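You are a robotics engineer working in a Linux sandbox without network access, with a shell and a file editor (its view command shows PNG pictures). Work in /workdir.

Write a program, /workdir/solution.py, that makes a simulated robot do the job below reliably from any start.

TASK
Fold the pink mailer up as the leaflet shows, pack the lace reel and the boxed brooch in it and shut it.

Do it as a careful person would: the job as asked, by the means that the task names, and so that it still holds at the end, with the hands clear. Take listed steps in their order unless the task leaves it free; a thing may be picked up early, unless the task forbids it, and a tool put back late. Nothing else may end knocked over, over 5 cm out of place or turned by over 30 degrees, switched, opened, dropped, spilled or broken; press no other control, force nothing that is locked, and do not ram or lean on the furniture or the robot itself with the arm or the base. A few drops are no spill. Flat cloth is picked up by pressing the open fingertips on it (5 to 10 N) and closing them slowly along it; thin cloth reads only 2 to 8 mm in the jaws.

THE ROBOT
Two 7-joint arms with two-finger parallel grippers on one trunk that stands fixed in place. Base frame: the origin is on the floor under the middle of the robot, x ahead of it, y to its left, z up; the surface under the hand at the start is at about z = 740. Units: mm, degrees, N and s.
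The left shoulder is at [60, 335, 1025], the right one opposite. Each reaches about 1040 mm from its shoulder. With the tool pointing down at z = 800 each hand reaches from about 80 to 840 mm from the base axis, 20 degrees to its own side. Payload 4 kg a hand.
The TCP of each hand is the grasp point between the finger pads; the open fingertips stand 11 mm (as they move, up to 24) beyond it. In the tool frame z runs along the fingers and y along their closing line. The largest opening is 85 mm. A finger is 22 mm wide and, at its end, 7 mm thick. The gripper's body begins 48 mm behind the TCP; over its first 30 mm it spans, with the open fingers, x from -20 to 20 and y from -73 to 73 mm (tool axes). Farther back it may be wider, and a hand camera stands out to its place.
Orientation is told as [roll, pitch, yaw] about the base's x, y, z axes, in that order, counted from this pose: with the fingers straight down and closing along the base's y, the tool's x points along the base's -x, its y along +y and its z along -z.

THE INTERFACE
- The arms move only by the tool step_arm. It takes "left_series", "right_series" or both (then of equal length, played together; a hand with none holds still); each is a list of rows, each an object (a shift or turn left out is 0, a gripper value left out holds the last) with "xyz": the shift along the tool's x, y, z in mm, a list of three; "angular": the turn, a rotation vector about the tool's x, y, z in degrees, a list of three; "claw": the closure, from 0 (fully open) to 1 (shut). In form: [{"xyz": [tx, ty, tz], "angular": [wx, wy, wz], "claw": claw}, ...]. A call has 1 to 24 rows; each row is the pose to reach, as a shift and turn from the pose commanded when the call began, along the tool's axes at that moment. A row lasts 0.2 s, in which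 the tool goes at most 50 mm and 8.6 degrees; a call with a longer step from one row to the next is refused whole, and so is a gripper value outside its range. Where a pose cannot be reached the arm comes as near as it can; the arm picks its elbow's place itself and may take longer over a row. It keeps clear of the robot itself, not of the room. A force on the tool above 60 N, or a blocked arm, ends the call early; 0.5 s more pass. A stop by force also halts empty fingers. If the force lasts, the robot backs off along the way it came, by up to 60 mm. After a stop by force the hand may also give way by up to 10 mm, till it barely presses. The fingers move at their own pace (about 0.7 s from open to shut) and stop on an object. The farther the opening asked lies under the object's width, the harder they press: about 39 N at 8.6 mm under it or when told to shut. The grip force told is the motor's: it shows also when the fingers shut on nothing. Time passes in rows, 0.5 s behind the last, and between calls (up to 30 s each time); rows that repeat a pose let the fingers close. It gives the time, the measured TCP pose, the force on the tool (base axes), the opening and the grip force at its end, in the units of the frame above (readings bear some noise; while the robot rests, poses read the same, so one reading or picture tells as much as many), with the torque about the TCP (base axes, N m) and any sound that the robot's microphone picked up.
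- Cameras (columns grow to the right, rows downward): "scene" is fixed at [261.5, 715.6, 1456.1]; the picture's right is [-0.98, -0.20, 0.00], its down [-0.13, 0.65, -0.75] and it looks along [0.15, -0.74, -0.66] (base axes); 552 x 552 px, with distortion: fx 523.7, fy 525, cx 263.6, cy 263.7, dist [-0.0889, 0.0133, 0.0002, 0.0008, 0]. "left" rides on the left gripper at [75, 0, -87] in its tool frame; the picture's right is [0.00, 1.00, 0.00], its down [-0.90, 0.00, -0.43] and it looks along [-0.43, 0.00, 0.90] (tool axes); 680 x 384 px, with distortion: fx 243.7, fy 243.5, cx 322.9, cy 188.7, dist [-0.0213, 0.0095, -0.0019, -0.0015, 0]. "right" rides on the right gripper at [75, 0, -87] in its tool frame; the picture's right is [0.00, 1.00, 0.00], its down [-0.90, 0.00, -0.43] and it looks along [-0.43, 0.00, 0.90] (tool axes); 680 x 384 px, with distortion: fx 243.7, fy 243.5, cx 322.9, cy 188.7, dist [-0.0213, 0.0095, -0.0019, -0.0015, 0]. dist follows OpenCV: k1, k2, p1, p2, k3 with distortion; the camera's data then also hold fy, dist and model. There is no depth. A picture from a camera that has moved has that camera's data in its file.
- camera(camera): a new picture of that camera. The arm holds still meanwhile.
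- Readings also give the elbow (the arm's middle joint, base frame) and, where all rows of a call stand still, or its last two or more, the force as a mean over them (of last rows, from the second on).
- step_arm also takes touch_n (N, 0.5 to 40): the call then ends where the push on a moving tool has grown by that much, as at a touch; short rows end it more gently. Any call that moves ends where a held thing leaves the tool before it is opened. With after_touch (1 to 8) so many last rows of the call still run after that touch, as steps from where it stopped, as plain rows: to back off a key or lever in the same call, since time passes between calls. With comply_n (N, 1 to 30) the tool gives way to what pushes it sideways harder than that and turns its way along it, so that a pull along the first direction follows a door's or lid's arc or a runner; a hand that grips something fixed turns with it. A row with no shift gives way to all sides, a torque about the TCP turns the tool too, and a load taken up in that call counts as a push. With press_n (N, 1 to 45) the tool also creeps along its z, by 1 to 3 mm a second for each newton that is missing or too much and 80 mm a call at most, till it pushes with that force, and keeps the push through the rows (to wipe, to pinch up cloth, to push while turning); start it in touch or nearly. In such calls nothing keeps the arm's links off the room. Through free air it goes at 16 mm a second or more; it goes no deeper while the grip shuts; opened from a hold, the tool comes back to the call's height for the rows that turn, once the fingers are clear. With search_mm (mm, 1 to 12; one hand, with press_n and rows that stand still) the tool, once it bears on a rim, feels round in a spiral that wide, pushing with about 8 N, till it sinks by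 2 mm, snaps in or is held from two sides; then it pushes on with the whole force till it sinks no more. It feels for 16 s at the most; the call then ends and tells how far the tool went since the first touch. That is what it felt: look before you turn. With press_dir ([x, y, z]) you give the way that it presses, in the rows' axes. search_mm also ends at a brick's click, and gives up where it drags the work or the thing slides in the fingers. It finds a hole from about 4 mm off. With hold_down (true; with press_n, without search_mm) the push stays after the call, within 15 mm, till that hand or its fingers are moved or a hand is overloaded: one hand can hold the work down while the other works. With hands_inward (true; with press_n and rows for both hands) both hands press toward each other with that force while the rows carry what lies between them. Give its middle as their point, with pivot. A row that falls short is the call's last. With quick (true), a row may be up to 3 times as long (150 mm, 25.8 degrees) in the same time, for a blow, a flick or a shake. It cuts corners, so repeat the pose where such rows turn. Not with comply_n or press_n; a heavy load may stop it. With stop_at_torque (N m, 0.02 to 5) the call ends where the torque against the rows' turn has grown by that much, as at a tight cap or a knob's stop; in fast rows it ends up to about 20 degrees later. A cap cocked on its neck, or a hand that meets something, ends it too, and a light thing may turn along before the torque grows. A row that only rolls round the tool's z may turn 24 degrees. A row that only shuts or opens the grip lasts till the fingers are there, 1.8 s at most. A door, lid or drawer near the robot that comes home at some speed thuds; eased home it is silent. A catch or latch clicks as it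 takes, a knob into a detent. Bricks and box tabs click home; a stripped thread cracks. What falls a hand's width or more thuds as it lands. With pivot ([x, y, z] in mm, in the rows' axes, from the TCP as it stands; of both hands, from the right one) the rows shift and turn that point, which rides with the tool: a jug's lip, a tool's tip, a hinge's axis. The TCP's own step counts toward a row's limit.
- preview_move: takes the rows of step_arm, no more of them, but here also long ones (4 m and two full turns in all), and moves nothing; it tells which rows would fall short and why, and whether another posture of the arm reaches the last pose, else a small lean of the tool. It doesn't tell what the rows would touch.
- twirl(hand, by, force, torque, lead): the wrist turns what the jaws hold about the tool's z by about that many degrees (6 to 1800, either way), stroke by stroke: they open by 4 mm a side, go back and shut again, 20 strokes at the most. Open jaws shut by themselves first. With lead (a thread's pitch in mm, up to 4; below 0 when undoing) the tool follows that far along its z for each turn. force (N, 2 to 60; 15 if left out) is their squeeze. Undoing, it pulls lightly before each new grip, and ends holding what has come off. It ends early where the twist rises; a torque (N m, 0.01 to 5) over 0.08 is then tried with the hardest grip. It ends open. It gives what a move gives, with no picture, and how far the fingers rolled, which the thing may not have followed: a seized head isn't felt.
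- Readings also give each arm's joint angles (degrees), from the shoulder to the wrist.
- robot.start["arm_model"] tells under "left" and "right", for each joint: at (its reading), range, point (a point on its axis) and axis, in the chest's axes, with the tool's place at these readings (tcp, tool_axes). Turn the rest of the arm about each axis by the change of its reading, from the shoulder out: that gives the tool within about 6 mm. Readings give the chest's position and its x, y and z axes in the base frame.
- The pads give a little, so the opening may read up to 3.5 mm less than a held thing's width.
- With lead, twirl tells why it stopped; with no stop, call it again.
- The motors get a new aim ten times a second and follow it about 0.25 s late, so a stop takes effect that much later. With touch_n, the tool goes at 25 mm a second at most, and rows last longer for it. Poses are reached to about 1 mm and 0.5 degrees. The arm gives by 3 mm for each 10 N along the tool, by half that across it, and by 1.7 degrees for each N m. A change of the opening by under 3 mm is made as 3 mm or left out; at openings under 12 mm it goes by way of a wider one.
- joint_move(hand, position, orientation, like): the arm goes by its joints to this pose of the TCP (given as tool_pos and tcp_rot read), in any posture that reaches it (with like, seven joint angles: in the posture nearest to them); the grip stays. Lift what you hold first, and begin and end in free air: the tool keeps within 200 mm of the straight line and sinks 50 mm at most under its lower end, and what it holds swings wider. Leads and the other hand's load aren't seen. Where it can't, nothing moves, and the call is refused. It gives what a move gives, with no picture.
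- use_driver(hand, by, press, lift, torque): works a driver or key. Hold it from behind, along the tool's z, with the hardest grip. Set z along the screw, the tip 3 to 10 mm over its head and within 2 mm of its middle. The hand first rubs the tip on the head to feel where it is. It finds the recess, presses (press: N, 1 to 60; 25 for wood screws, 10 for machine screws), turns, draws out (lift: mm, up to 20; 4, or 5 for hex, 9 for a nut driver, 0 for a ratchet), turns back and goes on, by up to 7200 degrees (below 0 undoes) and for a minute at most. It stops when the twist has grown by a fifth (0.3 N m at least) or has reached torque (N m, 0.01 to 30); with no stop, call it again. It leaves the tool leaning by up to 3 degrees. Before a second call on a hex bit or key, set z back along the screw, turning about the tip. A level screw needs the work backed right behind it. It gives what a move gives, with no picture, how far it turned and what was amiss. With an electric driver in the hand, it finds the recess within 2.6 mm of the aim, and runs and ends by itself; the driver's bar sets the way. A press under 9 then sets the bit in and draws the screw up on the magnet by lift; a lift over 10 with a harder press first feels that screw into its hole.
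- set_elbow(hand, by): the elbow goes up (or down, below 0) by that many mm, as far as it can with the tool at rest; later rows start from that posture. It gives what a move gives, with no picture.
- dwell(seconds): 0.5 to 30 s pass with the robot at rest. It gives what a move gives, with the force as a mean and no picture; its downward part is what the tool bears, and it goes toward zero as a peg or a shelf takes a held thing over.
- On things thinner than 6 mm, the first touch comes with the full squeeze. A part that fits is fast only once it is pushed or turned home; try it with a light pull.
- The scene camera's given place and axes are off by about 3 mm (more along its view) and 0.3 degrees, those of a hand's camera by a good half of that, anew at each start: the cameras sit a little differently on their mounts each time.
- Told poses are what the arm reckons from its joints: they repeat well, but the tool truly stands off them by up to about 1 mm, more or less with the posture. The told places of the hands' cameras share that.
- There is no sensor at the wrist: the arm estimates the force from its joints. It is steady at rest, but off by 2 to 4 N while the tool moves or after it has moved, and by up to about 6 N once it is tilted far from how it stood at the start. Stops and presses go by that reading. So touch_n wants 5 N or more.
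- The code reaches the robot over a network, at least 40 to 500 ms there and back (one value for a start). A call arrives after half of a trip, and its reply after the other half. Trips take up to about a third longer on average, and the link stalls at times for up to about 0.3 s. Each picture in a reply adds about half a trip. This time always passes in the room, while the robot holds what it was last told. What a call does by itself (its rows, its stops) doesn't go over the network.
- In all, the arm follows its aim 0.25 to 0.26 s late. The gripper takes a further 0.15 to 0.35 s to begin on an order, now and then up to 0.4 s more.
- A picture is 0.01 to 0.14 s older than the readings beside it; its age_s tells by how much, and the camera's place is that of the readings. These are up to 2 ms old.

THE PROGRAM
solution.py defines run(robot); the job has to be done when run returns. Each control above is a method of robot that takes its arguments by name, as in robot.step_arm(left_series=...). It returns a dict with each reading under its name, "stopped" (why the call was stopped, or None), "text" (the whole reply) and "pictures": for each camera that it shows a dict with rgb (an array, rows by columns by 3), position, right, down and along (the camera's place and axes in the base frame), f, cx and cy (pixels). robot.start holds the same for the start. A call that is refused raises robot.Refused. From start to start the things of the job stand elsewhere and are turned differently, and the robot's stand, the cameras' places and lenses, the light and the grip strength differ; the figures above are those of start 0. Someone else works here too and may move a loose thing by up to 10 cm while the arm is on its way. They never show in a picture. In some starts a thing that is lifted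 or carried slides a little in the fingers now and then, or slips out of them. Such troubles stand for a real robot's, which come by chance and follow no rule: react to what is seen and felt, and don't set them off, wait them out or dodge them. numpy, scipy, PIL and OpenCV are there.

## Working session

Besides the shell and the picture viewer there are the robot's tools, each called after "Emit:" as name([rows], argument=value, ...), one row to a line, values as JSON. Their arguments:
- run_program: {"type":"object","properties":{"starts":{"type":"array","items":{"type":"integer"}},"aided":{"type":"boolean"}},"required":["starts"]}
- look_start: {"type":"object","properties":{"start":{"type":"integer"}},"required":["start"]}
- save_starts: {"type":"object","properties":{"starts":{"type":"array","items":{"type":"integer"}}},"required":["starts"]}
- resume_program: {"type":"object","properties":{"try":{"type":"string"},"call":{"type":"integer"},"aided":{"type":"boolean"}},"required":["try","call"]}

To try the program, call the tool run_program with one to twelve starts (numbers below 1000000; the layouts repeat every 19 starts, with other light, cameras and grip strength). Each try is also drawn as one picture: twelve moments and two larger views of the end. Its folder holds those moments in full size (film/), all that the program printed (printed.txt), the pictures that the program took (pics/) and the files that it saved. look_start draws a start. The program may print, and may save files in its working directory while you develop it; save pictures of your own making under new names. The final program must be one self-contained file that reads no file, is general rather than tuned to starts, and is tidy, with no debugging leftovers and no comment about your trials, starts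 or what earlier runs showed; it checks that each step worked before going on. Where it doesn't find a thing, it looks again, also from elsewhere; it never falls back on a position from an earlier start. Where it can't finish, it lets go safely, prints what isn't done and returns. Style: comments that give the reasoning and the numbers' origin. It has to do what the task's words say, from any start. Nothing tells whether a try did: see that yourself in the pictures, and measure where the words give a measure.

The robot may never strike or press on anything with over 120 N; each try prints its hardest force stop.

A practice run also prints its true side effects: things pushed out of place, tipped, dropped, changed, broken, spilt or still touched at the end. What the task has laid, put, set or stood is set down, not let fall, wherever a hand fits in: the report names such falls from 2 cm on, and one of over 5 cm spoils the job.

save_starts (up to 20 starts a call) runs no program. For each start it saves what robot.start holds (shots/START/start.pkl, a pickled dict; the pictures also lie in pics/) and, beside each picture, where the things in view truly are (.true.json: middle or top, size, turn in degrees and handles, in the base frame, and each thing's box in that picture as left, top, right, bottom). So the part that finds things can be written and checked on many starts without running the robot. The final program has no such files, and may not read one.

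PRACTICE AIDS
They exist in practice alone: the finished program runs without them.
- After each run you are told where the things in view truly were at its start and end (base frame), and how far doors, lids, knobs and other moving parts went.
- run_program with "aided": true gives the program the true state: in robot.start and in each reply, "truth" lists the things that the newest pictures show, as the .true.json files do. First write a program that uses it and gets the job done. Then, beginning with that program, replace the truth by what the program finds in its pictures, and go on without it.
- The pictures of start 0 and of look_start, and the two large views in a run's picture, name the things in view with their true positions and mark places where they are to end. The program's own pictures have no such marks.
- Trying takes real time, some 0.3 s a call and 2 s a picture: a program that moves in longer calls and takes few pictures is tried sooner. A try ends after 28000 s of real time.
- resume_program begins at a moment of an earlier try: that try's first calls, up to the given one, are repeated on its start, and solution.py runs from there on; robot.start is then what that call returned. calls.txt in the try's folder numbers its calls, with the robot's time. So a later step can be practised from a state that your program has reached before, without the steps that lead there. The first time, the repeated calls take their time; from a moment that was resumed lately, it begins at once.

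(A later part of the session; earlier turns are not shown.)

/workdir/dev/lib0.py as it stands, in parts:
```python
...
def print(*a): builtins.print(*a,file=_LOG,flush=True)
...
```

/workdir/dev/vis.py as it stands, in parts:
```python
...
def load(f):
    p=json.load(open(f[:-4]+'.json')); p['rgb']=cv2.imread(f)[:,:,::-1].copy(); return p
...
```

```bash
cd /workdir; cat dev/s4.py dev/e28.py
```

```text
def pack(b,M,s,c,yaw,cx,cy,lean,off,phi=17):
    h=HAND[s]; R=ry(-lean)@R0; tip=V(off,0,5+11*np.sin(np.radians(lean))); I=Fr(c,yaw); tz=tipz(54)
    G=lambda z,g: I.tip(tip+V(0,0,z),R,claw(g),tz=tz)
    b.go(**{h:[G(110,80),G(40,80)]}); b.cam(h)
    b.go(**{h:[G(0,80)]}); b.go(**{h:[G(0,44)]*5}); b.st('grip'); b.carry=1
    def P(z,ph,g=44,dx=0,dy=0):
        Q=rx(s*ph); e=V(0,-s*27,0); return M.tip(V(cx+dx,s*(cy+dy),3.3+z)+e+Q@(tip-e),Q@R,claw(g),tz=tz)
    b.go(**{h:[G(80,44),P(75,phi,dx=-12,dy=-15),P(40,phi,dy=-8),P(12,phi),P(0,phi)]}); b.st('down'); b.cam(h); b.carry=0
    b.go(**{h:[P(0,phi,62)]*4}); b.go(**{h:[P(20,phi,62),P(50,phi,62,0,-8),P(110,phi,62,-20,-8)]}); b.cam(h)
    for n in ('lace reel','boxed brooch'):
        t=b.T[n]; print(n,M.inv(t['centre']),t.get('yaw'),t.get('tilt'))
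def touch(M,P,n,R):
    """shut tip with its nearest corner at P on a face of outward normal n"""
    c=min((R@k for k in CORN),key=lambda c:c@n)
    return P-c
def pinch_lid(b,M,s=-1):
    h=HAND[s]; P=lambda v,g: M.tip((52.4,s*v,115),side(s,10,0),claw(g))
    b.go(**{h:[M.tip((20,s*150,170),side(s,50,45),claw(36)),P(150,36),P(59,36)]}); b.go(**{h:[P(59,0)]*5}); b.press(h,15); b.rep('lid held',h); b.st()
def tuck(b,M,s=1):
    h=HAND[s]
    def P(t,r=40,gap=1.4):
        R=ry(-np.interp(t,[60,150],[0,10]))@R0; a=np.radians(t); u=V(-np.sin(a),0,np.cos(a)); n=V(np.cos(a),0,np.sin(a))
        q=touch(M,V(52.4,0,162.6)+r*u+gap*n,n,R); q[1]=s*24
        return M.tip(q,R,1)
    b.go(**{h:[M.tip((0,s*24,245),R0,1),M.tip((78,s*24,235),R0,1),P(-8,34)]+[P(t,r) for t,r in ((15,36),(40,38),(65,38),(88,36))]},mm=30); b.rep('t88',h)
    b.go(**{h:[P(t,r) for t,r in ((95,24),(115,30),(135,34),(155,36),(172,38),(184,38))]},mm=20); b.rep('t180',h); b.dw(3); b.rep('held',h)
    b.go(**{h:[P(t,r) for t,r in ((160,38),(135,36),(110,32),(92,28))]+[M.tip((15,s*60,200),R0,1)]},mm=30); b.rep('out',h)
def wing(b,M,s,top,pre=[],hold=0):
    h=HAND[s]; R=side(s,10,0,-16)
    def P(a,r):
        a=np.radians(a); u=V(-np.sin(a),s*np.cos(a),0); n=V(np.cos(a),s*np.sin(a),0)
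        q=touch(M,V(52.4,s*72,0)+r*u+1.4*n,n,R); q[2]=118
        return M.tip(q,R,1)
    Q=lambda u,v,z=118: M.tip((u,s*v,z),R,1)
    b.go(**{h:pre+[Q(84,150),Q(82,112)]+[P(a,r) for a,r in ((10,44),(35,43))]},mm=30); b.rep('35',h)
    T=[(a,r) for a,r in ((60,41),(85,38),(110,37),(130,36),(150,35),(165,35)) if a<top]+[(top,35)]
    b.go(**{h:[P(a,r) for a,r in T]},mm=30); b.rep('in',h)
    if hold: b.dw(hold)
    b.go(**{h:[P(a,r) for a,r in T[::-1] if a>=100]+[Q(18,100),Q(18,140)]},mm=30); b.rep('out',h)
def pinch_wing(b,M,s=1):
    h=HAND[s]; P=lambda x,v,g: M.tip((x,s*v,119),side(s,12,0),claw(g),tz=tipz(g))
    b.go(**{h:[P(38,135,50)]*3+[P(38,90,50),P(38,48,50)]},mm=20); b.rep('in',h)
    b.go(**{h:[P(43,46,36),P(48,45,20)]+[P(51,45,0)]*5}); b.rep('wing held',h); b.st(); b.press(h,15)
def unpinch_lid(b,M,s=-1):
    h=HAND[s]; b.sync(h); b.go(**{h:(None,None,claw(30))}); b.go(**{h:[M.tip((52.4,s*150,120),side(s,10,0),claw(30))]}); b.sync(h)
def close1(b,M,s=1,lam=55):
    h=HAND[s]; o=HAND[-s]; p,R=b.pose(h); b.cmd[h]=(p,R); c=M.p(52.4,0,63.2); p=p+V(0,0,5)
    def L(a,g=0,dy=0): Q=M.R@ry(-a)@M.R.T; return (c+Q@(p-V(0,0,5)-c)+V(0,0,5)+M.R@V(0,s*dy,0),Q@R,claw(g))
    def P(t,gap=1.4,r=80):
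        a=np.radians(t); u=V(-np.sin(a),0,np.cos(a)); n=V(np.cos(a),0,np.sin(a))
        q=touch(M,V(52.4,0,63.2)+r*u+gap*n,n,R0); q[1]=-s*12
        return M.tip(q,R0,1)
    b.go(**{h:[L(a) for a in (8,20,35,lam)],o:[M.tip((30,-s*150,190),side(-s,50,45),1),M.tip((30,-s*90,220),R0,1)]},deg=6); b.rep('rot',h)
    b.go(**{o:[P(lam,30),P(lam,2)]}); b.rep('take',o); b.cam(o)
    b.sync(h); b.go(**{h:(None,None,claw(22))}); b.go(**{h:[(b.cmd[h][0]+M.R@V(0,s*90,14),None,claw(22))]},mm=20); b.rep('free',o); b.cam(h)
    for t in (60,65,72,82,91):
        b.go(**{o:P(t)},mm=10); b.rep('c%d'%t,o)
    b.press(o,10,rows=6,hold=False); b.rep('pressed',o); b.lift(o,V(0,0,60)); b.rep('up',o); b.dw(10); b.rep('later',o); b.cam(o)
def pinch_wing(b,M,s=1):
    h=HAND[s]; P=lambda x,v,g: M.tip((x,s*v,125),side(s,14,0,3),claw(g),tz=tipz(g))
    b.go(**{h:[P(40,135,50)]*3+[P(40,90,50),P(40,52,50)]},mm=20); b.rep('in',h)
    b.go(**{h:[P(44,52,36),P(48,52,20)]+[P(51,52,0)]*5}); b.rep('wing held',h); b.st(); b.press(h,15)
def close1(b,M,s=1,lam=65):
    h=HAND[s]; o=HAND[-s]; p,R=b.pose(h); b.cmd[h]=(p,R); c=M.p(52.4,0,63.2)
    def L(a,g=0,dy=0): Q=M.R@ry(-a)@M.R.T; return (c+Q@(p-c)+V(0,0,4),Q@R,claw(g))
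    RG=side(-s,15,0,-4); G=lambda x,v,z: M.tip((x-13,-s*v,z),RG,1)
    def P(t,gap=1.4,r=80):
        R=side(-s,45,0,0); a=np.radians(t); u=V(-np.sin(a),0,np.cos(a)); n=V(np.cos(a),0,np.sin(a))
        q=touch(M,V(52.4,0,63.2)+r*u+gap*n,n,R); q[1]=-s*10
        return M.tip(q,R,1)
    b.go(**{h:[L(a) for a in (8,20,35,48)],o:[G(0,140,110),G(-66,130,100),G(-66,130,100),G(-66,130,100)]},deg=6); b.rep('rot',h)
    b.go(**{o:[G(-68,45,98),G(-50,45,97),G(-35,45,95)]},mm=20); b.rep('guide',o)
    b.go(**{h:[L(56),L(lam)],o:[G(-36,45,88),G(-38,45,84)]},deg=3); b.rep('entered',o); b.cam(o)
    b.go(**{o:[G(-66,48,86),G(-66,60,140),P(lam,30),P(lam,1.4)]}); b.rep('take',o); b.cam(o)
    b.sync(h); b.go(**{h:(None,None,claw(16))}); b.go(**{h:[(b.cmd[h][0]+M.R@V(-8,s*90,14),None,claw(16))]},mm=20); b.rep('free',o); b.cam(h)
    for t in (72,82,87,91):
        b.go(**{o:P(t)},mm=10); b.rep('c%d'%t,o)
    b.press(o,10,rows=6,hold=False); b.rep('pressed',o); b.lift(o,V(0,0,60)); b.rep('up',o); b.dw(10); b.rep('later',o); b.cam(o); b.cam('scene')
def beside(P,n,R):
    """centre of the shut tip when it touches the face through P of outward normal n"""
    return P+n*max(-(R@k)@n for k in CORN)
def close1(b,M,s=1,lam=65):
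    h=HAND[s]; o=HAND[-s]; p,R=b.pose(h); C=V(52,0,63.2); c=M.p(*C)
    U=lambda t: V(-np.sin(np.radians(t)),0,np.cos(np.radians(t)))
    def L(a): Q=M.R@ry(-a)@M.R.T; return (c+Q@(p-c)+V(0,0,4),Q@R,1)
    RG=side(-s,15,0,-4)
    def T(l,th,r=36,gap=1.4,v=42): n=U(l+th-90); return M.tip(beside(C+99.4*U(l)+r*U(l+th)+gap*n+V(0,-s*v,0),n,RG),RG,1)
    def P(t,gap=1.4,r=78):
        R=side(-s,45,0,0); n=U(t-90); return M.tip(beside(C+r*U(t)+gap*n+V(0,-s*10,0),n,R),R,1)
    b.go(**{o:[M.tip((40,-s*140,190),RG,1),T(0,0,36,14,120),T(0,0,36,14)]+[T(0,t) for t in (0,20,45,70,92)]},mm=30); b.rep('tuck',o)
    b.cmd[h]=(p,R); S=((8,95,36),(20,98,36),(35,103,37),(48,109,38))
    b.go(**{h:[L(a) for a,_,_ in S],o:[T(*q) for q in S]},deg=6); b.rep('rot',o)
    b.go(**{h:[L(57),L(lam)],o:[T(57,112,37),T(lam,111,27)]},deg=3); b.rep('entered',o); b.cam(o)
    b.go(**{o:[T(lam,111,25,16),T(lam,111,-35,16),P(lam,30),P(lam+2,1.4)]}); b.rep('take',o); b.cam(o)
    b.sync(h); b.go(**{h:(None,None,claw(16))}); b.go(**{h:[(b.cmd[h][0]+M.R@V(-8,s*90,14),None,claw(16))]},mm=20); b.rep('free',o); b.cam(h)
    for t in (78,88):
        b.go(**{o:P(t)},mm=10); b.rep('c%d'%t,o)
    b.press(o,10,rows=6,hold=False); b.rep('pressed',o); b.dw(4); b.go(**{o:(b.cmd[o][0]+V(0,0,20),None)},mm=4); b.lift(o,V(0,0,60)); b.rep('up',o); b.dw(20); b.rep('later',o); b.cam(o); b.cam('scene')
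def run(robot):
    b=Bot(robot); M=true_frame(b); wing(b,M,1,140,[M.tip((40,150,150),side(1,50,45),1)]); pinch_wing(b,M); unpinch_lid(b,M); wing(b,M,-1,172,hold=1); close1(b,M)
```

Emit:
resume_program(try="049_start0", call=117, aided=true)

```text
start 0: the program ran to its end; ended at 309 s after 30 calls; force stops 0; side effects: none; picture: runs/051_start0/film.png
truly, at the start (base frame, mm): pink mailer middle [376.0, -24.0, 741.0], turned -91.0 degrees; lace reel middle [366.0, 316.0, 749.0], turned -76.0 degrees; pink mailer inside top [380.0, -24.0, 743.0], turned -91.0 degrees; boxed brooch middle [427.0, -339.0, 749.0], turned 124.0 degrees; pink mailer right back ear middle [455.0, -128.0, 741.0], turned to 0.0 degrees (shut 90.0, open 0.0); pink mailer right inner wall middle [373.0, -208.0, 741.0], turned to -0.0 degrees (shut 90.0, open 0.0); pink mailer right lid wing middle [538.0, -122.0, 741.0], turned to 0.0 degrees (shut 90.0, open 0.0); pink mailer right wall top middle [373.0, -174.0, 741.0], turned to -0.0 degrees (shut 90.0, open 0.0); pink mailer left inner wall middle [379.0, 160.0, 741.0], turned to -0.0 degrees (shut 90.0, open 0.0); pink mailer left wall top middle [378.0, 126.0, 741.0], turned to -0.0 degrees (shut 90.0, open 0.0); pink mailer left back ear middle [459.0, 77.0, 741.0], turned to 0.0 degrees (shut 90.0, open 0.0); pink mailer left outer wall middle [378.0, 91.0, 741.0], turned to -0.0 degrees (shut 90.0, open 0.0); pink mailer right outer wall middle [374.0, -139.0, 741.0], turned to -0.0 degrees (shut 90.0, open 0.0); pink mailer left lid wing middle [542.0, 68.0, 741.0], turned to 0.0 degrees (shut 90.0, open 0.0); pink mailer left front ear middle [296.0, 80.0, 741.0], turned to -0.0 degrees (shut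 90.0, open 0.0); pink mailer back wall middle [459.0, -26.0, 741.0], turned to -0.0 degrees (shut 90.0, open 0.0)
truly, at the end (base frame, mm): boxed brooch middle [429.0, -38.0, 752.0], turned 90.0 degrees; pink mailer left wall top middle [430.0, 69.0, 804.0], turned to 94.1 degrees (shut 90.0, open 0.0); pink mailer left outer wall middle [430.0, 72.0, 773.0], turned to 89.6 degrees (shut 90.0, open 0.0); pink mailer lid middle [430.0, -11.0, 803.0], turned to 90.6 degrees (shut 90.0, open 0.0); pink mailer left inner wall middle [430.0, 65.0, 773.0], turned to 85.2 degrees (shut 90.0, open 0.0); pink mailer left lid wing middle [431.0, 55.0, 781.0], turned to 103.3 degrees (shut 90.0, open 0.0); pink mailer right wall top middle [429.0, -91.0, 804.0], turned to 94.4 degrees (shut 90.0, open 0.0); pink mailer right lid wing middle [430.0, -81.0, 780.0], turned to 95.8 degrees (shut 90.0, open 0.0); pink mailer tuck flap middle [381.0, -11.0, 774.0], turned to 89.0 degrees (shut 90.0, open 0.0); pink mailer front wall middle [378.0, -11.0, 773.0], turned to 89.4 degrees (shut 90.0, open 0.0); pink mailer right inner wall middle [429.0, -88.0, 773.0], turned to 84.9 degrees (shut 90.0, open 0.0); pink mailer right outer wall middle [429.0, -95.0, 773.0], turned to 89.6 degrees (shut 90.0, open 0.0); pink mailer back wall middle [480.0, -11.0, 773.0], turned to 91.0 degrees (shut 90.0, open 0.0); mailer leaflet middle [792.0, -9.0, 873.0], turned -96.0 degrees
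truly, parts that move: pink mailer right back ear turns from 90 (shut) to 0 (open) degrees: 0 at the start, 0 to 0 on the way, 0 at the end; pink mailer right inner wall turns from 90 (shut) to 0 (open) degrees: -0 at the start, -0 to 84.9 on the way, 84.9 at the end; pink mailer right lid wing turns from 90 (shut) to 0 (open) degrees: 0 at the start, 0 to 171 on the way, 95.8 at the end; pink mailer right wall top turns from 90 (shut) to 0 (open) degrees: -0 at the start, -0 to 94.8 on the way, 94.4 at the end; pink mailer left inner wall turns from 90 (shut) to 0 (open) degrees: -0 at the start, -0 to 85.2 on the way, 85.2 at the end; pink mailer left wall top turns from 90 (shut) to 0 (open) degrees: -0 at the start, -0 to 95 on the way, 94.1 at the end; pink mailer left back ear turns from 90 (shut) to 0 (open) degrees: 0 at the start, 0 to 0 on the way, 0 at the end; pink mailer left outer wall turns from 90 (shut) to 0 (open) degrees: -0 at the start, -0 to 89.6 on the way, 89.6 at the end
```

```bash
cd /workdir; dev/LL | cut -c1-250; ls runs/051_start0 runs/051_start0/pics
```

```text
/workdir/runs/051_start0
35 t=235 F[ 2.5  3.7 -1.3] e[0.6 0.2 0.3] [427.0, -15.0, 742.0] -87.0 0 bw=90 fw=90 llw=23 rlw=2
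in t=237 F[-0.1  4.9 -1.5] e[-0.8 -0.1  0.1] [430.0, -13.0, 742.0] -89.0 1 bw=90 fw=90 llw=137 rlw=1
out t=239 F[ 0.6  2.8 -0.7] e[ 0.1  0.6 -0.1] [430.0, -13.0, 742.0] -89.0 0 bw=90 fw=90 llw=71
in t=242 F[ 1.3  5.  -1.3] e[-0.5 -0.3  0.6] [430.0, -13.0, 742.0] -89.0 0 bw=90 fw=90 llw=123
wing held t=244 F[ 1.1  1.1 -1.9] e[-0.1 -1.  -0.3] [430.0, -12.0, 742.0] -89.0 0 bw=90 fw=90 llw=172
 t=244.3 l p[480.8  62.2 870.5] e[-0.1 -1.  -0.3] F[ 1.1  1.1 -1.9] g6.5/38 | r p[483.7 -93.8 858.6] e[-0.4  0.5 -0.3] F[-2.3  3.2 15. ] g2.9/34
35 t=251 F[2.7 1.8 4.2] e[ 0.8 -0.7  0.2] [426.0, -9.0, 742.0] -92.0 0 bw=90 fw=90 llw=172 l=-1 rlw=20
in t=253 F[-4.1  2.1  5.2] e[-0.1  0.6  0.6] [427.0, -10.0, 743.0] -91.0 2 bw=90 fw=90 llw=172 l=1 rlw=171
out t=258 F[-2.3  2.8  4.8] e[ 0.7 -0.6  0.2] [427.0, -10.0, 742.0] -91.0 1 bw=90 fw=90 llw=172 rlw=96
tuck t=261 F[2.1 4.5 9.5] e[1.8 0.2 3.1] [425.0, -8.0, 742.0] -93.0 0 bw=90 fw=90 llw=172 rlw=96 tf=88
rot t=264 F[-2.5  3.   7.5] e[-2.3  0.6  2.7] [428.0, -11.0, 742.0] -91.0 0 bw=90 fw=90 llw=172 l=48 rlw=96 tf=107
entered t=267 F[-3.5  3.4  4. ] e[-1.5  0.2  0.7] [432.0, -11.0, 743.0] -89.0 1 bw=90 fw=90 llw=172 l=65 rlw=96 tf=106
take t=270 F[-0.4  1.9  1.7] e[0.1 0.3 1.4] [431.0, -11.0, 741.0] -90.0 0 bw=90 fw=90 llw=172 l=65 rlw=96 tf=106
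free t=274 F[-0.5  0.9  3.5] e[ 0.1 -0.2  1.4] [431.0, -11.0, 741.0] -90.0 0 bw=91 fw=89 llw=103 l=65 rlw=96 tf=106
c78 t=276 F[0.8 3.3 3.4] e[0.1 0.8 1. ] [429.0, -11.0, 741.0] -90.0 0 bw=91 fw=89 llw=103 l=76 rlw=96 tf=101
c88 t=277 F[0.6 2.9 5. ] e[0.9 0.1 1.2] [429.0, -11.0, 741.0] -90.0 0 bw=91 fw=89 llw=103 l=87 rlw=96 tf=93
pressed t=279 F[-0.3  1.8  5.8] e[0. 0. 0.] [429.0, -11.0, 741.0] -90.0 0 bw=91 fw=89 llw=103 l=90 rlw=96 tf=89
up t=287 F[0.3 1.6 1.6] e[0. 0. 0.] [429.0, -11.0, 741.0] -90.0 0 bw=91 fw=89 llw=103 l=91 rlw=96 tf=89
later t=308 F[0.5 0.9 2.7] e[ 0.1  0.1 -0.3] [429.0, -11.0, 741.0] -90.0 0 bw=91 fw=89 llw=103 l=91 rlw=96 tf=89
runs/051_start0:
calls.txt
film
film.png
log.txt
pics
printed.txt
solution.py

runs/051_start0/pics:
174_right.json
174_right.png
177_right.json
177_right.png
180_left.json
180_left.png
190_right.json
190_right.png
191_scene.json
191_scene.png
```

View /workdir/runs/051_start0/film.png

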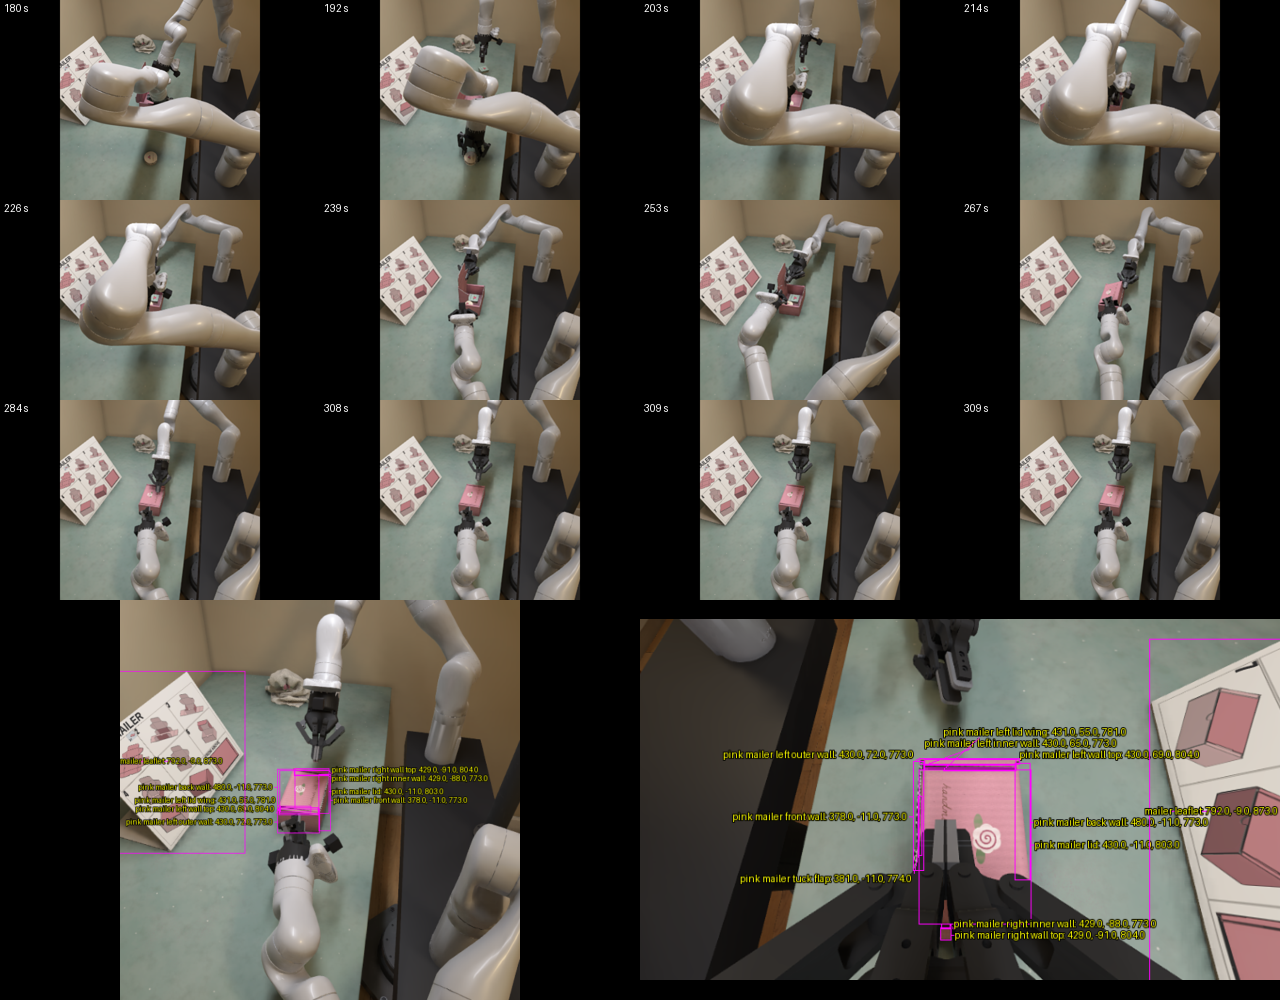

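```bash
cd /workdir
cat dev/vis.py dev/geo.py dev/mont.py dev/L dev/LL dev/mk.sh; python3 - <<'E'
import json,glob
for n in range(19):
    T={}
    for f in glob.glob(f'shots/{n}/pics/*.true.json'):
        for t in json.load(open(f))['things']: T[t['name']]=t
    def g(k):
        t=T.get(k); 
        return None if t is None else (t.get('centre') or t.get('middle'), t.get('yaw'))
    m=g('pink mailer')
    print(n,m and (m[0][:2],m[1]+90),g('lace reel') and g('lace reel')[0][:2],g('boxed brooch'),g('mailer leaflet'),[ (k,g(k)[0][:2]) for k in T if 'mailer' not in k and k not in('lace reel','boxed brooch')])
E
```

```text
import cv2,json,numpy as np
def load(f):
    p=json.load(open(f[:-4]+'.json')); p['rgb']=cv2.imread(f)[:,:,::-1].copy(); return p
def proj(p,X):
    X=np.asarray(X,float); d=X-np.array(p['position']); z=d@np.array(p['along']); z=np.where(z>1,z,np.nan)
    x=d@np.array(p['right'])/z; y=d@np.array(p['down'])/z
    k1,k2,p1,p2,k3=p['dist']; r=x*x+y*y; s=1+k1*r+k2*r*r+k3*r**3
    return np.stack([p['f']*(x*s+2*p1*x*y+p2*(r+2*x*x))+p['cx'], p['fy']*(y*s+p1*(r+2*y*y)+2*p2*x*y)+p['cy']],-1)
def plane(p,o,u,v,ur,vr,s,grid=10,lab=50):
    U,W=np.meshgrid(np.arange(ur[0],ur[1],1/s),np.arange(vr[0],vr[1],1/s))
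    X=np.array(o)+U[...,None]*np.array(u)+W[...,None]*np.array(v)
    q=np.nan_to_num(proj(p,X),nan=-9).astype(np.float32)
    im=cv2.remap(p['rgb'][:,:,::-1].copy(),q[...,0],q[...,1],cv2.INTER_CUBIC)
    if grid:
        for a in range(int(np.ceil(ur[0]/grid))*grid,ur[1],grid):
            for b in range(int(np.ceil(vr[0]/grid))*grid,vr[1],grid):
                cv2.circle(im,(int(round((a-ur[0])*s)),int(round((b-vr[0])*s))),2 if a%lab==0 and b%lab==0 else 1,(255,255,0) if a%lab==0 and b%lab==0 else (0,255,255),-1)
            if a%lab==0: cv2.putText(im,str(a),(int((a-ur[0])*s)-10,12),0,.4,(0,255,0),1)
        for b in range(int(np.ceil(vr[0]/lab))*lab,vr[1],lab): cv2.putText(im,str(b),(0,int((b-vr[0])*s)+4),0,.4,(0,255,0),1)
    return im
import numpy as np, cv2
from scipy.spatial.transform import Rotation as Rot
from scipy.spatial import cKDTree
def V(*a): return np.array(a,float)
def boxpts(x,y,z,s=3.):
    g=[np.linspace(a,b,max(2,int(abs(b-a)/s)+1)) for a,b in (x,y,z)]
    P=np.stack(np.meshgrid(*g,indexing='ij'),-1)
    m=np.ones(P.shape[:3],bool); m[1:-1,1:-1,1:-1]=False
    return P[m]
def bar(a,b,r,hx):
    a,b=V(*a),V(*b); L=np.linalg.norm(b-a); u=(b-a)/L; n=V(-u[1],u[0])
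    P=boxpts((-hx,hx),(-r*.7,L+r*.7),(-r,r)); yz=a+P[:,1:2]*u+P[:,2:3]*n
    return np.c_[P[:,0],yz]
def cyl(r,z0,z1):
    a,z=np.meshgrid(np.linspace(0,6.283,50),np.arange(z0,z1,5.)); return np.c_[r*np.cos(a.ravel()),r*np.sin(a.ravel()),z.ravel()]
def tipz(gap): return -32.7+np.sqrt(57.15**2-(gap/2-5.2+9.5)**2*0-(gap/2+0.0-5.0)**2*1.0) if False else 24-57.15*(np.cos(np.arcsin(4.5/57.15))-np.cos(np.arcsin((gap/2+4.5)/57.15)))*13/24.5
def grip(gap):
    g=gap/2; t=tipz(gap); P={'pad':[],'link':[]}
    for s in (1,-1):
        m=V(1,s,1); k=g/42.5
        P['pad']+=[boxpts((-11,11),(g,g+7),(t-37,t),2)*m, boxpts((-11,11),(g+7,g+13),(t-39,t-6),2)*m]
        P['link']+=[bar((g+12,t-45),(g+24+3*k,t-47),6,14)*m, bar((g+24+3*k,t-47),(57+9*k**.5,-64-25*k),6,17)*m, bar((g+10,t-45),(13,-82),6,19)*m]
    P={k:np.vstack(v) for k,v in P.items()}
    P['palm']=np.vstack([boxpts((-20,20),(-22,22),(-70,-48)),boxpts((-20,20),(-42,42),(-100,-70))])
    P['body']=np.vstack([cyl(38,-215,-93),cyl(46,-355,-215)])
    P['block']=boxpts((-55,-30),(-18,18),(-125,-80))
    P['cam']=np.vstack([boxpts((66,101),(-15,15),(-117,-81)),boxpts((38,70),(-5,5),(-125,-102)),boxpts((38,82),(-45,45),(-180,-140),5)])
    return P
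def mir(p): return [(x,-y) for x,y in p]
ear=[(54.5,79.8),(112,79.8),(111,103.5),(96.5,128),(58.5,128),(54.5,124)]
wing=[(116.5,72),(121,90),(131,105),(143,117),(157,127),(187,127),(206,72)]
PAN={'base':(None,None,None,[(-51.6,-83.2),(51.6,-83.2),(51.6,83.2),(-51.6,83.2)]),
 'fw':('base',(-51.6,0),(0,1),[(-113.5,-79.8),(-51.6,-79.8),(-51.6,79.8),(-113.5,79.8)]),
 'bw':('base',(51.6,0),(0,-1),[(114.8,-79.8),(51.6,-79.8),(51.6,79.8),(114.8,79.8)]),
 'l':('bw',(114.8,0),(0,-1),[(114.8,-72),(214.2,-72),(214.2,72),(114.8,72)]),
 'tf':('l',(214.2,0),(0,-1),[(214.2,-69),(255,-69),(266,-64),(270.4,-53),(270.4,53),(266,64),(255,69),(214.2,69)])}
for n,s in (('l',1),('r',-1)):
    f=(lambda p:p) if s>0 else mir
    PAN[n+'be']=('bw',(0,s*79.8),(s,0),f(ear)); PAN[n+'fe']=('fw',(0,s*79.8),(s,0),f([(-x,y) for x,y in ear]))
    PAN[n+'lw']=('l',(0,s*72),(s,0),f(wing))
    PAN[n+'ow']=('base',(0,s*83.2),(s,0),f([(-53,83.2),(53,83.2),(53,146.3),(-53,146.3)]))
    PAN[n+'wt']=(n+'ow',(0,s*146.3),(s,0),f([(-49,146.3),(49,146.3),(49,153),(-49,153)]))
    PAN[n+'iw']=(n+'wt',(0,s*153),(s,0),f([(-48.5,153),(48.5,153),(46,214.5),(-46,214.5)]))
def xf(n,A):
    par,p,ax,_=PAN[n]
    if par is None: return np.eye(3),V(0,0,1.4)
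    R,t=xf(par,A); Q=Rot.from_rotvec(V(*ax,0)*np.radians(A.get(n,0))).as_matrix(); p=V(*p,0)
    return R@Q, t+R@(p-Q@p)
def polydist(q,poly):
    poly=np.array(poly,float); a=poly; b=np.roll(poly,-1,0); d=b-a
    t=np.clip(((q[:,None]-a)*d).sum(-1)/(d*d).sum(-1),0,1); e=q[:,None]-a-t[...,None]*d
    cr=d[:,0]*(q[:,None,1]-a[:,1])-d[:,1]*(q[:,None,0]-a[:,0]); ins=(cr>=0).all(1)|(cr<=0).all(1)
    return np.where(ins,0,np.linalg.norm(e,axis=-1).min(1))
def world(p,R,gap): return {k:v@R.T+p for k,v in grip(gap).items()}
def clear(p,R,gap,A,lim=8,skip=()):
    out=[]
    for k,W in world(p,R,gap).items():
        if W[:,2].min()<lim: out.append('%s-table %.0f'%(k,W[:,2].min()))
        for n in PAN:
            if n in skip: continue
            Q,t=xf(n,A); q=(W-t)@Q; q=q[abs(q[:,2])<lim+2]
            if len(q):
                d=np.hypot(polydist(q[:,:2],PAN[n][3]),q[:,2]).min()-1.4
                if d<lim: out.append('%s-%s %.0f'%(k,n,d))
    return ', '.join(out)
def hands(a,b):
    A=np.vstack(list(world(*a).values())); B=np.vstack(list(world(*b).values()))
    return cKDTree(A).query(B)[0].min()
def draw(H,A,fn=None,sc=1.1):
    ims=[]
    for (u,v,o) in ((V(1,0,0),V(0,0,-1),(200,300)),(V(0,-1,0),V(0,0,-1),(250,300)),(V(0,-1,0),V(-1,0,0),(250,200))):
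        im=np.full((int(340*sc),int(500*sc),3),255,np.uint8); pr=lambda X:(np.c_[X@u+o[0],X@v+o[1]]*sc).astype(np.int32)
        for i,h in enumerate(H):
            for k,W in world(*h).items():
                q=pr(W); m=(q[:,0]>=0)&(q[:,0]<im.shape[1])&(q[:,1]>=0)&(q[:,1]<im.shape[0]); im[q[m,1],q[m,0]]=((0,0,0),(200,80,0))[i%2]
        for n in PAN:
            Q,t=xf(n,A); P=np.c_[np.array(PAN[n][3]),np.zeros(len(PAN[n][3]))]@Q.T+t
            cv2.polylines(im,[pr(P)],True,(160,60,255),1)
        ims.append(im)
    im=np.hstack(ims)
    if fn: cv2.imwrite(fn,im)
    return im
import sys,cv2,numpy as np
# usage: mont.py out cols scale files...
out,cols,sc=sys.argv[1],int(sys.argv[2]),float(sys.argv[3])
ims=[]
for f in sys.argv[4:]:
    crop=None
    if ':' in f: f,c=f.split(':'); crop=list(map(int,c.split(',')))
    im=cv2.imread(f)
    if crop: im=im[crop[1]:crop[3],crop[0]:crop[2]]
    im=cv2.resize(im,None,fx=sc,fy=sc,interpolation=cv2.INTER_CUBIC if sc>1 else cv2.INTER_AREA)
    cv2.putText(im,f.split('/')[-1][:-4],(3,14),0,0.45,(0,255,255),1)
    ims.append(im)
rows=[]
for i in range(0,len(ims),cols):
    r=ims[i:i+cols]; H=max(a.shape[0] for a in r)
    rows.append(np.hstack([np.pad(a,((0,H-a.shape[0]),(0,0),(0,0))) for a in r]))
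W=max(r.shape[1] for r in rows)
cv2.imwrite(out,np.vstack([np.pad(r,((0,0),(0,W-r.shape[1]),(0,0))) for r in rows]))
#!/bin/bash
d=$(ls -d /workdir/runs/* | tail -1); echo $d; cat $d/log.txt | cut -c1-220
#!/bin/bash
/workdir/dev/L | sed -e 's/ [lr][bf]e=\(89\|90\)//g; s/ [lr]iw=8[45]//g; s/ [lr]ow=90//g; s/ [lr]wt=9[45]//g'
#!/bin/bash
cd /workdir; cat dev/lib0.py "$@" > solution.py
0 ([376.0, -24.0], -1.0) [366.0, 316.0] ([427.0, -339.0, 749.0], 124.0) None []
1 ([472.0, 30.0], -3.0) [445.0, 295.0] ([456.0, -354.0, 749.0], 83.0) None []
2 ([392.0, 73.0], -48.0) [313.0, 259.0] ([352.0, -366.0, 749.0], -66.0) ([737.0, -5.0, 873.0], -94.0) []
3 ([433.0, 31.0], -4.0) [435.0, 324.0] ([514.0, -252.0, 749.0], -164.0) None []
4 ([507.0, -117.0], 36.0) [497.0, 167.0] ([546.0, -477.0, 749.0], 76.0) None []
5 ([477.0, -24.0], 38.0) [390.0, 309.0] ([442.0, -300.0, 749.0], -93.0) None []
6 ([518.0, -63.0], -18.0) [492.0, 275.0] ([463.0, -378.0, 749.0], -89.0) None []
7 ([546.0, -148.0], 126.0) [450.0, 214.0] ([515.0, -442.0, 749.0], 169.0) None []
8 ([473.0, -64.0], -57.0) [383.0, 232.0] ([447.0, -428.0, 749.0], -137.0) None []
9 ([370.0, -171.0], 4.0) [332.0, 230.0] ([375.0, -455.0, 749.0], -81.0) None [('cream t-shirt', [643.0, -740.0])]
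10 ([441.0, -13.0], 5.0) [442.0, 272.0] ([518.0, -357.0, 749.0], 141.0) None []
11 ([477.0, 93.0], 2.0) [453.0, 445.0] ([527.0, -248.0, 749.0], -107.0) None []
12 ([390.0, -80.0], -14.0) [410.0, 203.0] ([384.0, -476.0, 749.0], -106.0) None []
13 ([443.0, 12.0], -35.0) [470.0, 228.0] ([508.0, -358.0, 749.0], 35.0) None []
14 ([547.0, -11.0], 32.0) [544.0, 324.0] ([564.0, -288.0, 749.0], 7.0) None []
15 ([471.0, -109.0], 2.0) [468.0, 169.0] ([509.0, -442.0, 749.0], -168.0) None []
16 ([348.0, 75.0], -9.0) [335.0, 386.0] ([368.0, -290.0, 749.0], 22.0) ([775.0, -19.0, 873.0], -96.0) []
17 ([367.0, -170.0], -17.0) [389.0, 207.0] ([427.0, -451.0, 749.0], 83.0) None []
18 ([453.0, 60.0], 5.0) [420.0, 344.0] ([457.0, -352.0, 749.0], -139.0) None []
```

```bash
cd /workdir; python3 dev/mont.py v/starts_scene.png 5 0.55 $(for n in $(seq 0 18); do ls shots/$n/pics/*scene.png; done); ls shots/0 shots/0/pics
```

```text
shots/0:
pics
start.pkl

shots/0/pics:
000_left.json
000_left.png
000_left.true.json
000_right.json
000_right.png
000_right.true.json
000_scene.json
000_scene.png
000_scene.true.json
```

View /workdir/v/starts_scene.png

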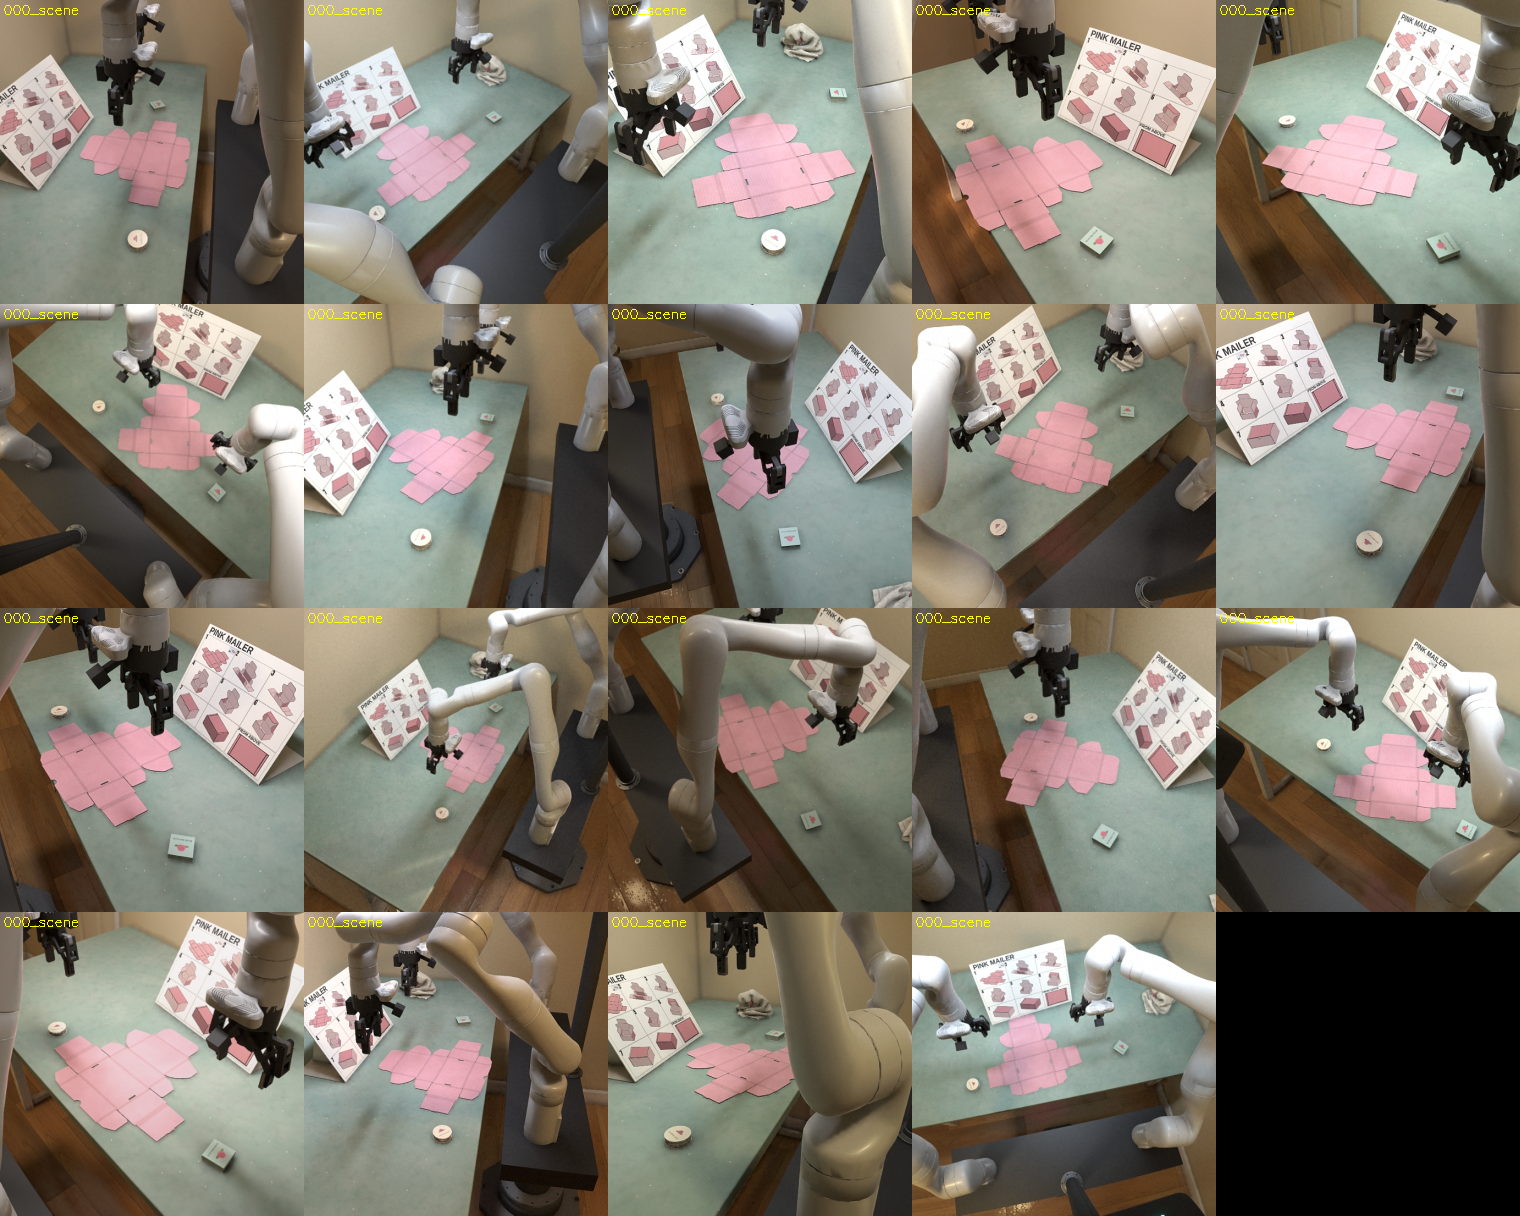

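```bash
cd /workdir; python3 dev/mont.py v/starts_left.png 4 0.56 $(for n in $(seq 0 18); do ls shots/$n/pics/*left.png; done)
```

```text
(no output)
```

View /workdir/v/starts_left.png

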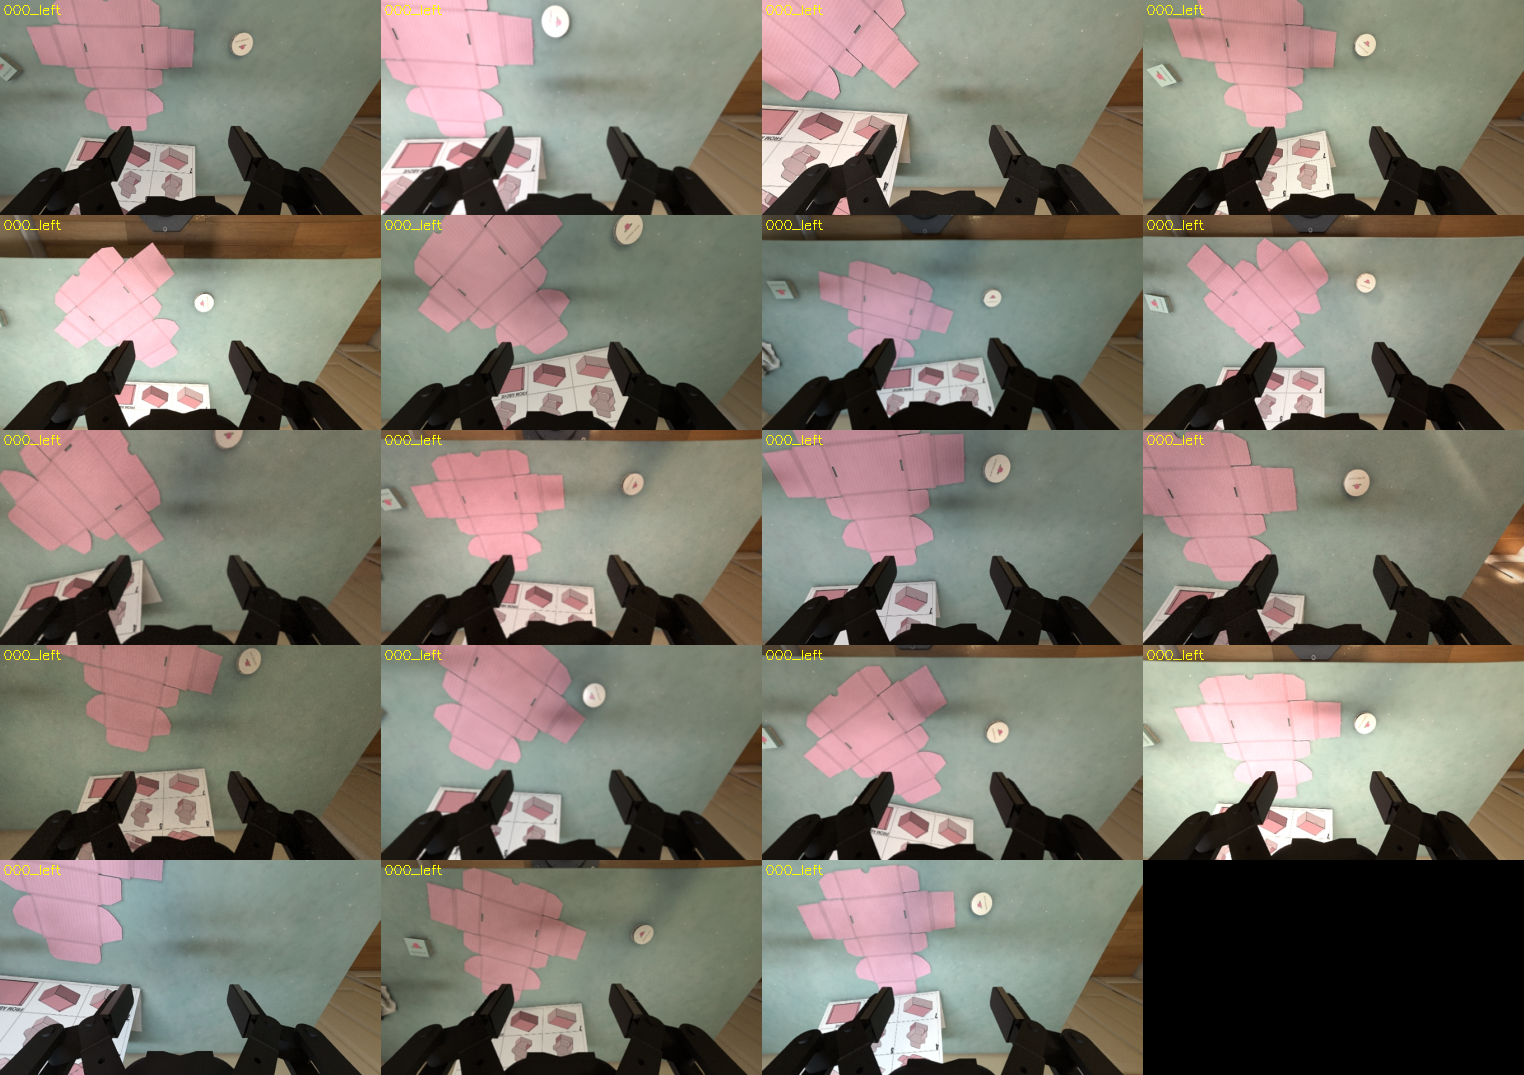

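```bash
cd /workdir; python3 dev/mont.py v/starts_right.png 4 0.56 $(for n in $(seq 0 18); do ls shots/$n/pics/*right.png; done); python3 - <<'E'
import pickle,numpy as np
for n in range(19):
    s=pickle.load(open(f'shots/{n}/start.pkl','rb'))
    if n==0: print([k for k in s]); print({k:v for k,v in s['pictures']['left'].items() if k!='rgb'})
    print(n,s['chest position'],np.round(s['left_tool_pos']),np.round(s['right_tool_pos']),s['left_tcp_rot'],np.round(s['left_joint angles']),np.round(s['right_joint angles']),s['pictures']['left']['rgb'].shape,round(s['pictures']['left']['f']),s['left_finger_gap'])
E
```

```text
['stopped', 'text', 'time', 'left_tool_pos', 'left_tcp_rot', 'left_force', 'left_ft_torque', 'left_finger_gap', 'left_finger_force', 'left_joint angles', 'left_elbow', 'right_tool_pos', 'right_tcp_rot', 'right_force', 'right_ft_torque', 'right_finger_gap', 'right_finger_force', 'right_joint angles', 'right_elbow', 'chest position', 'chest axes', 'pictures', 'arm_model']
{'position': array([ 356.1,  157.7, 1142.2]), 'right': array([-2.e-04,  1.e+00, -1.e-04]), 'down': array([9.024e-01, 3.000e-04, 4.308e-01]), 'along': array([ 4.308e-01, -1.000e-04, -9.024e-01]), 'f': 243.7, 'cx': 322.9, 'cy': 188.7, 'fy': 243.5, 'dist': array([-0.0213,  0.0095, -0.0019, -0.0015,  0.    ]), 'model': 'radial', 'age_s': 0.045}
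0 [-0.1, -0.1, 1024.9] [ 432.  157. 1056.] [ 491. -234. 1032.] [0.0, 0.0, 0.0] [ -2.  18. -36.  87.  11.  79. 145.] [-24.  30. -59.  84.  25.  80. 144.] (384, 680, 3) 244 85.3
1 [-0.1, 0.0, 1024.9] [554. 307. 982.] [ 508. -194. 1027.] [0.0, 0.0, 0.0] [-28.  39. -56.  80.  32.  78. 151.] [-13.  31. -50.  80.  24.  80. 143.] (384, 680, 3) 244 85.2
2 [-0.0, 0.1, 1024.9] [546. 308. 985.] [ 523. -148. 1017.] [0.1, -0.1, 0.0] [  38.   37.   62.   84.  -33.   79. -154.] [ -2.  32. -40.  75.  21.  79. 142.] (384, 680, 3) 244 85.2
3 [-0.1, -0.1, 1024.7] [ 500.  213. 1058.] [ 442. -127. 1070.] [0.0, 0.0, 0.0] [-10.  25. -38.  78.  15.  82. 152.] [  1.  22. -40.  81.  14.  83. 139.] (384, 680, 3) 244 85.1
4 [-0.0, -0.1, 1024.6] [ 449.  102. 1042.] [ 564. -497.  974.] [0.2, -0.1, -0.4] [ 14.  22. -25.  82.  10.  78. 142.] [   2.   36.   37.   75.  -22.   76. -145.] (384, 680, 3) 244 85.1
5 [-0.1, -0.1, 1024.7] [ 516.  169. 1000.] [ 499. -217.  983.] [0.0, 0.0, 0.0] [ -5.  32. -40.  80.  20.  76. 144.] [-17.  31. -50.  89.  25.  72. 143.] (384, 680, 3) 244 85.2
6 [0.2, 0.1, 1024.8] [ 445.  117. 1082.] [ 472. -270. 1022.] [0.0, 0.1, 0.1] [ 13.  19. -22.  78.   7.  84. 145.] [-38.  38. -81.  90.  38.  84. 135.] (384, 680, 3) 244 85.2
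7 [-0.1, -0.1, 1024.8] [ 451.   88. 1083.] [ 446. -405. 1050.] [0.0, 0.0, 0.1] [ 18.  22. -22.  74.   8.  86. 141.] [  36.   18.   64.   94.  -16.   79. -150.] (384, 680, 3) 244 85.3
8 [-0.0, -0.2, 1024.7] [ 526.  136. 1002.] [ 528. -365.  989.] [0.0, 0.0, 0.0] [  6.  32. -29.  76.  15.  76. 145.] [  37.   39.   73.   88.  -38.   82. -142.] (384, 680, 3) 244 85.0
9 [0.1, 0.0, 1024.7] [ 374.   37. 1056.] [ 528. -527.  993.] [0.0, 0.0, 0.0] [ 25.  19. -25.  84.   8.  79. 130.] [   1.   33.   42.   78.  -22.   77. -139.] (384, 680, 3) 244 85.2
10 [-0.1, -0.1, 1025.0] [521. 156. 993.] [ 480. -255. 1052.] [0.0, 0.0, 0.1] [ -2.  33. -39.  79.  21.  75. 142.] [-34.  34. -76.  84.  33.  87. 138.] (384, 680, 3) 244 85.2
11 [0.0, -0.2, 1024.8] [502. 376. 984.] [ 524. -141.  994.] [0.0, -0.1, 0.0] [  33.   30.   60.   93.  -27.   73. -148.] [ -1.  34. -40.  78.  22.  76. 141.] (384, 680, 3) 244 85.2
12 [-0.1, 0.0, 1024.7] [ 543.   35. 1063.] [ 478. -379. 1067.] [0.0, 0.0, 0.0] [ 24.  38. -18.  51.  11.  92. 143.] [  34.   21.   60.   86.  -19.   84. -154.] (384, 680, 3) 244 85.1
13 [0.1, -0.2, 1024.8] [ 523.  148. 1028.] [ 432. -154. 1071.] [0.0, 0.0, 0.1] [  1.  31. -34.  74.  17.  80. 145.] [ -6.  19. -43.  84.  13.  82. 142.] (384, 680, 3) 244 85.1
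14 [-0.1, 0.1, 1024.8] [ 511.  185. 1003.] [ 511. -186. 1029.] [0.1, 0.0, 0.1] [ -8.  31. -43.  82.  21.  76. 144.] [-11.  31. -48.  79.  23.  80. 143.] (384, 680, 3) 244 85.1
15 [-0.1, -0.0, 1024.9] [ 456.   61. 1016.] [ 514. -445. 1012.] [0.0, 0.0, 0.0] [ 21.  26. -20.  80.   9.  76. 138.] [  19.   30.   54.   85.  -24.   78. -143.] (384, 680, 3) 244 85.2
16 [0.1, -0.3, 1024.6] [538. 321. 997.] [536. -90. 975.] [0.1, 0.0, -0.1] [-35.  42. -70.  82.  40.  83. 146.] [ 12.  36. -28.  72.  17.  75. 141.] (384, 680, 3) 244 85.2
17 [0.2, -0.1, 1024.7] [ 375.  -23. 1053.] [ 529. -429. 1035.] [0.0, 0.0, 0.0] [ 33.  25. -24.  76.  10.  82. 124.] [  27.   36.   70.   79.  -34.   87. -139.] (384, 680, 3) 244 85.1
18 [-0.0, -0.0, 1025.0] [ 487.  241. 1062.] [ 513. -178.  997.] [0.0, 0.0, 0.0] [ -5.  19. -24.  82.   8.  80. 161.] [-10.  33. -48.  82.  24.  76. 141.] (384, 680, 3) 244 85.2
```

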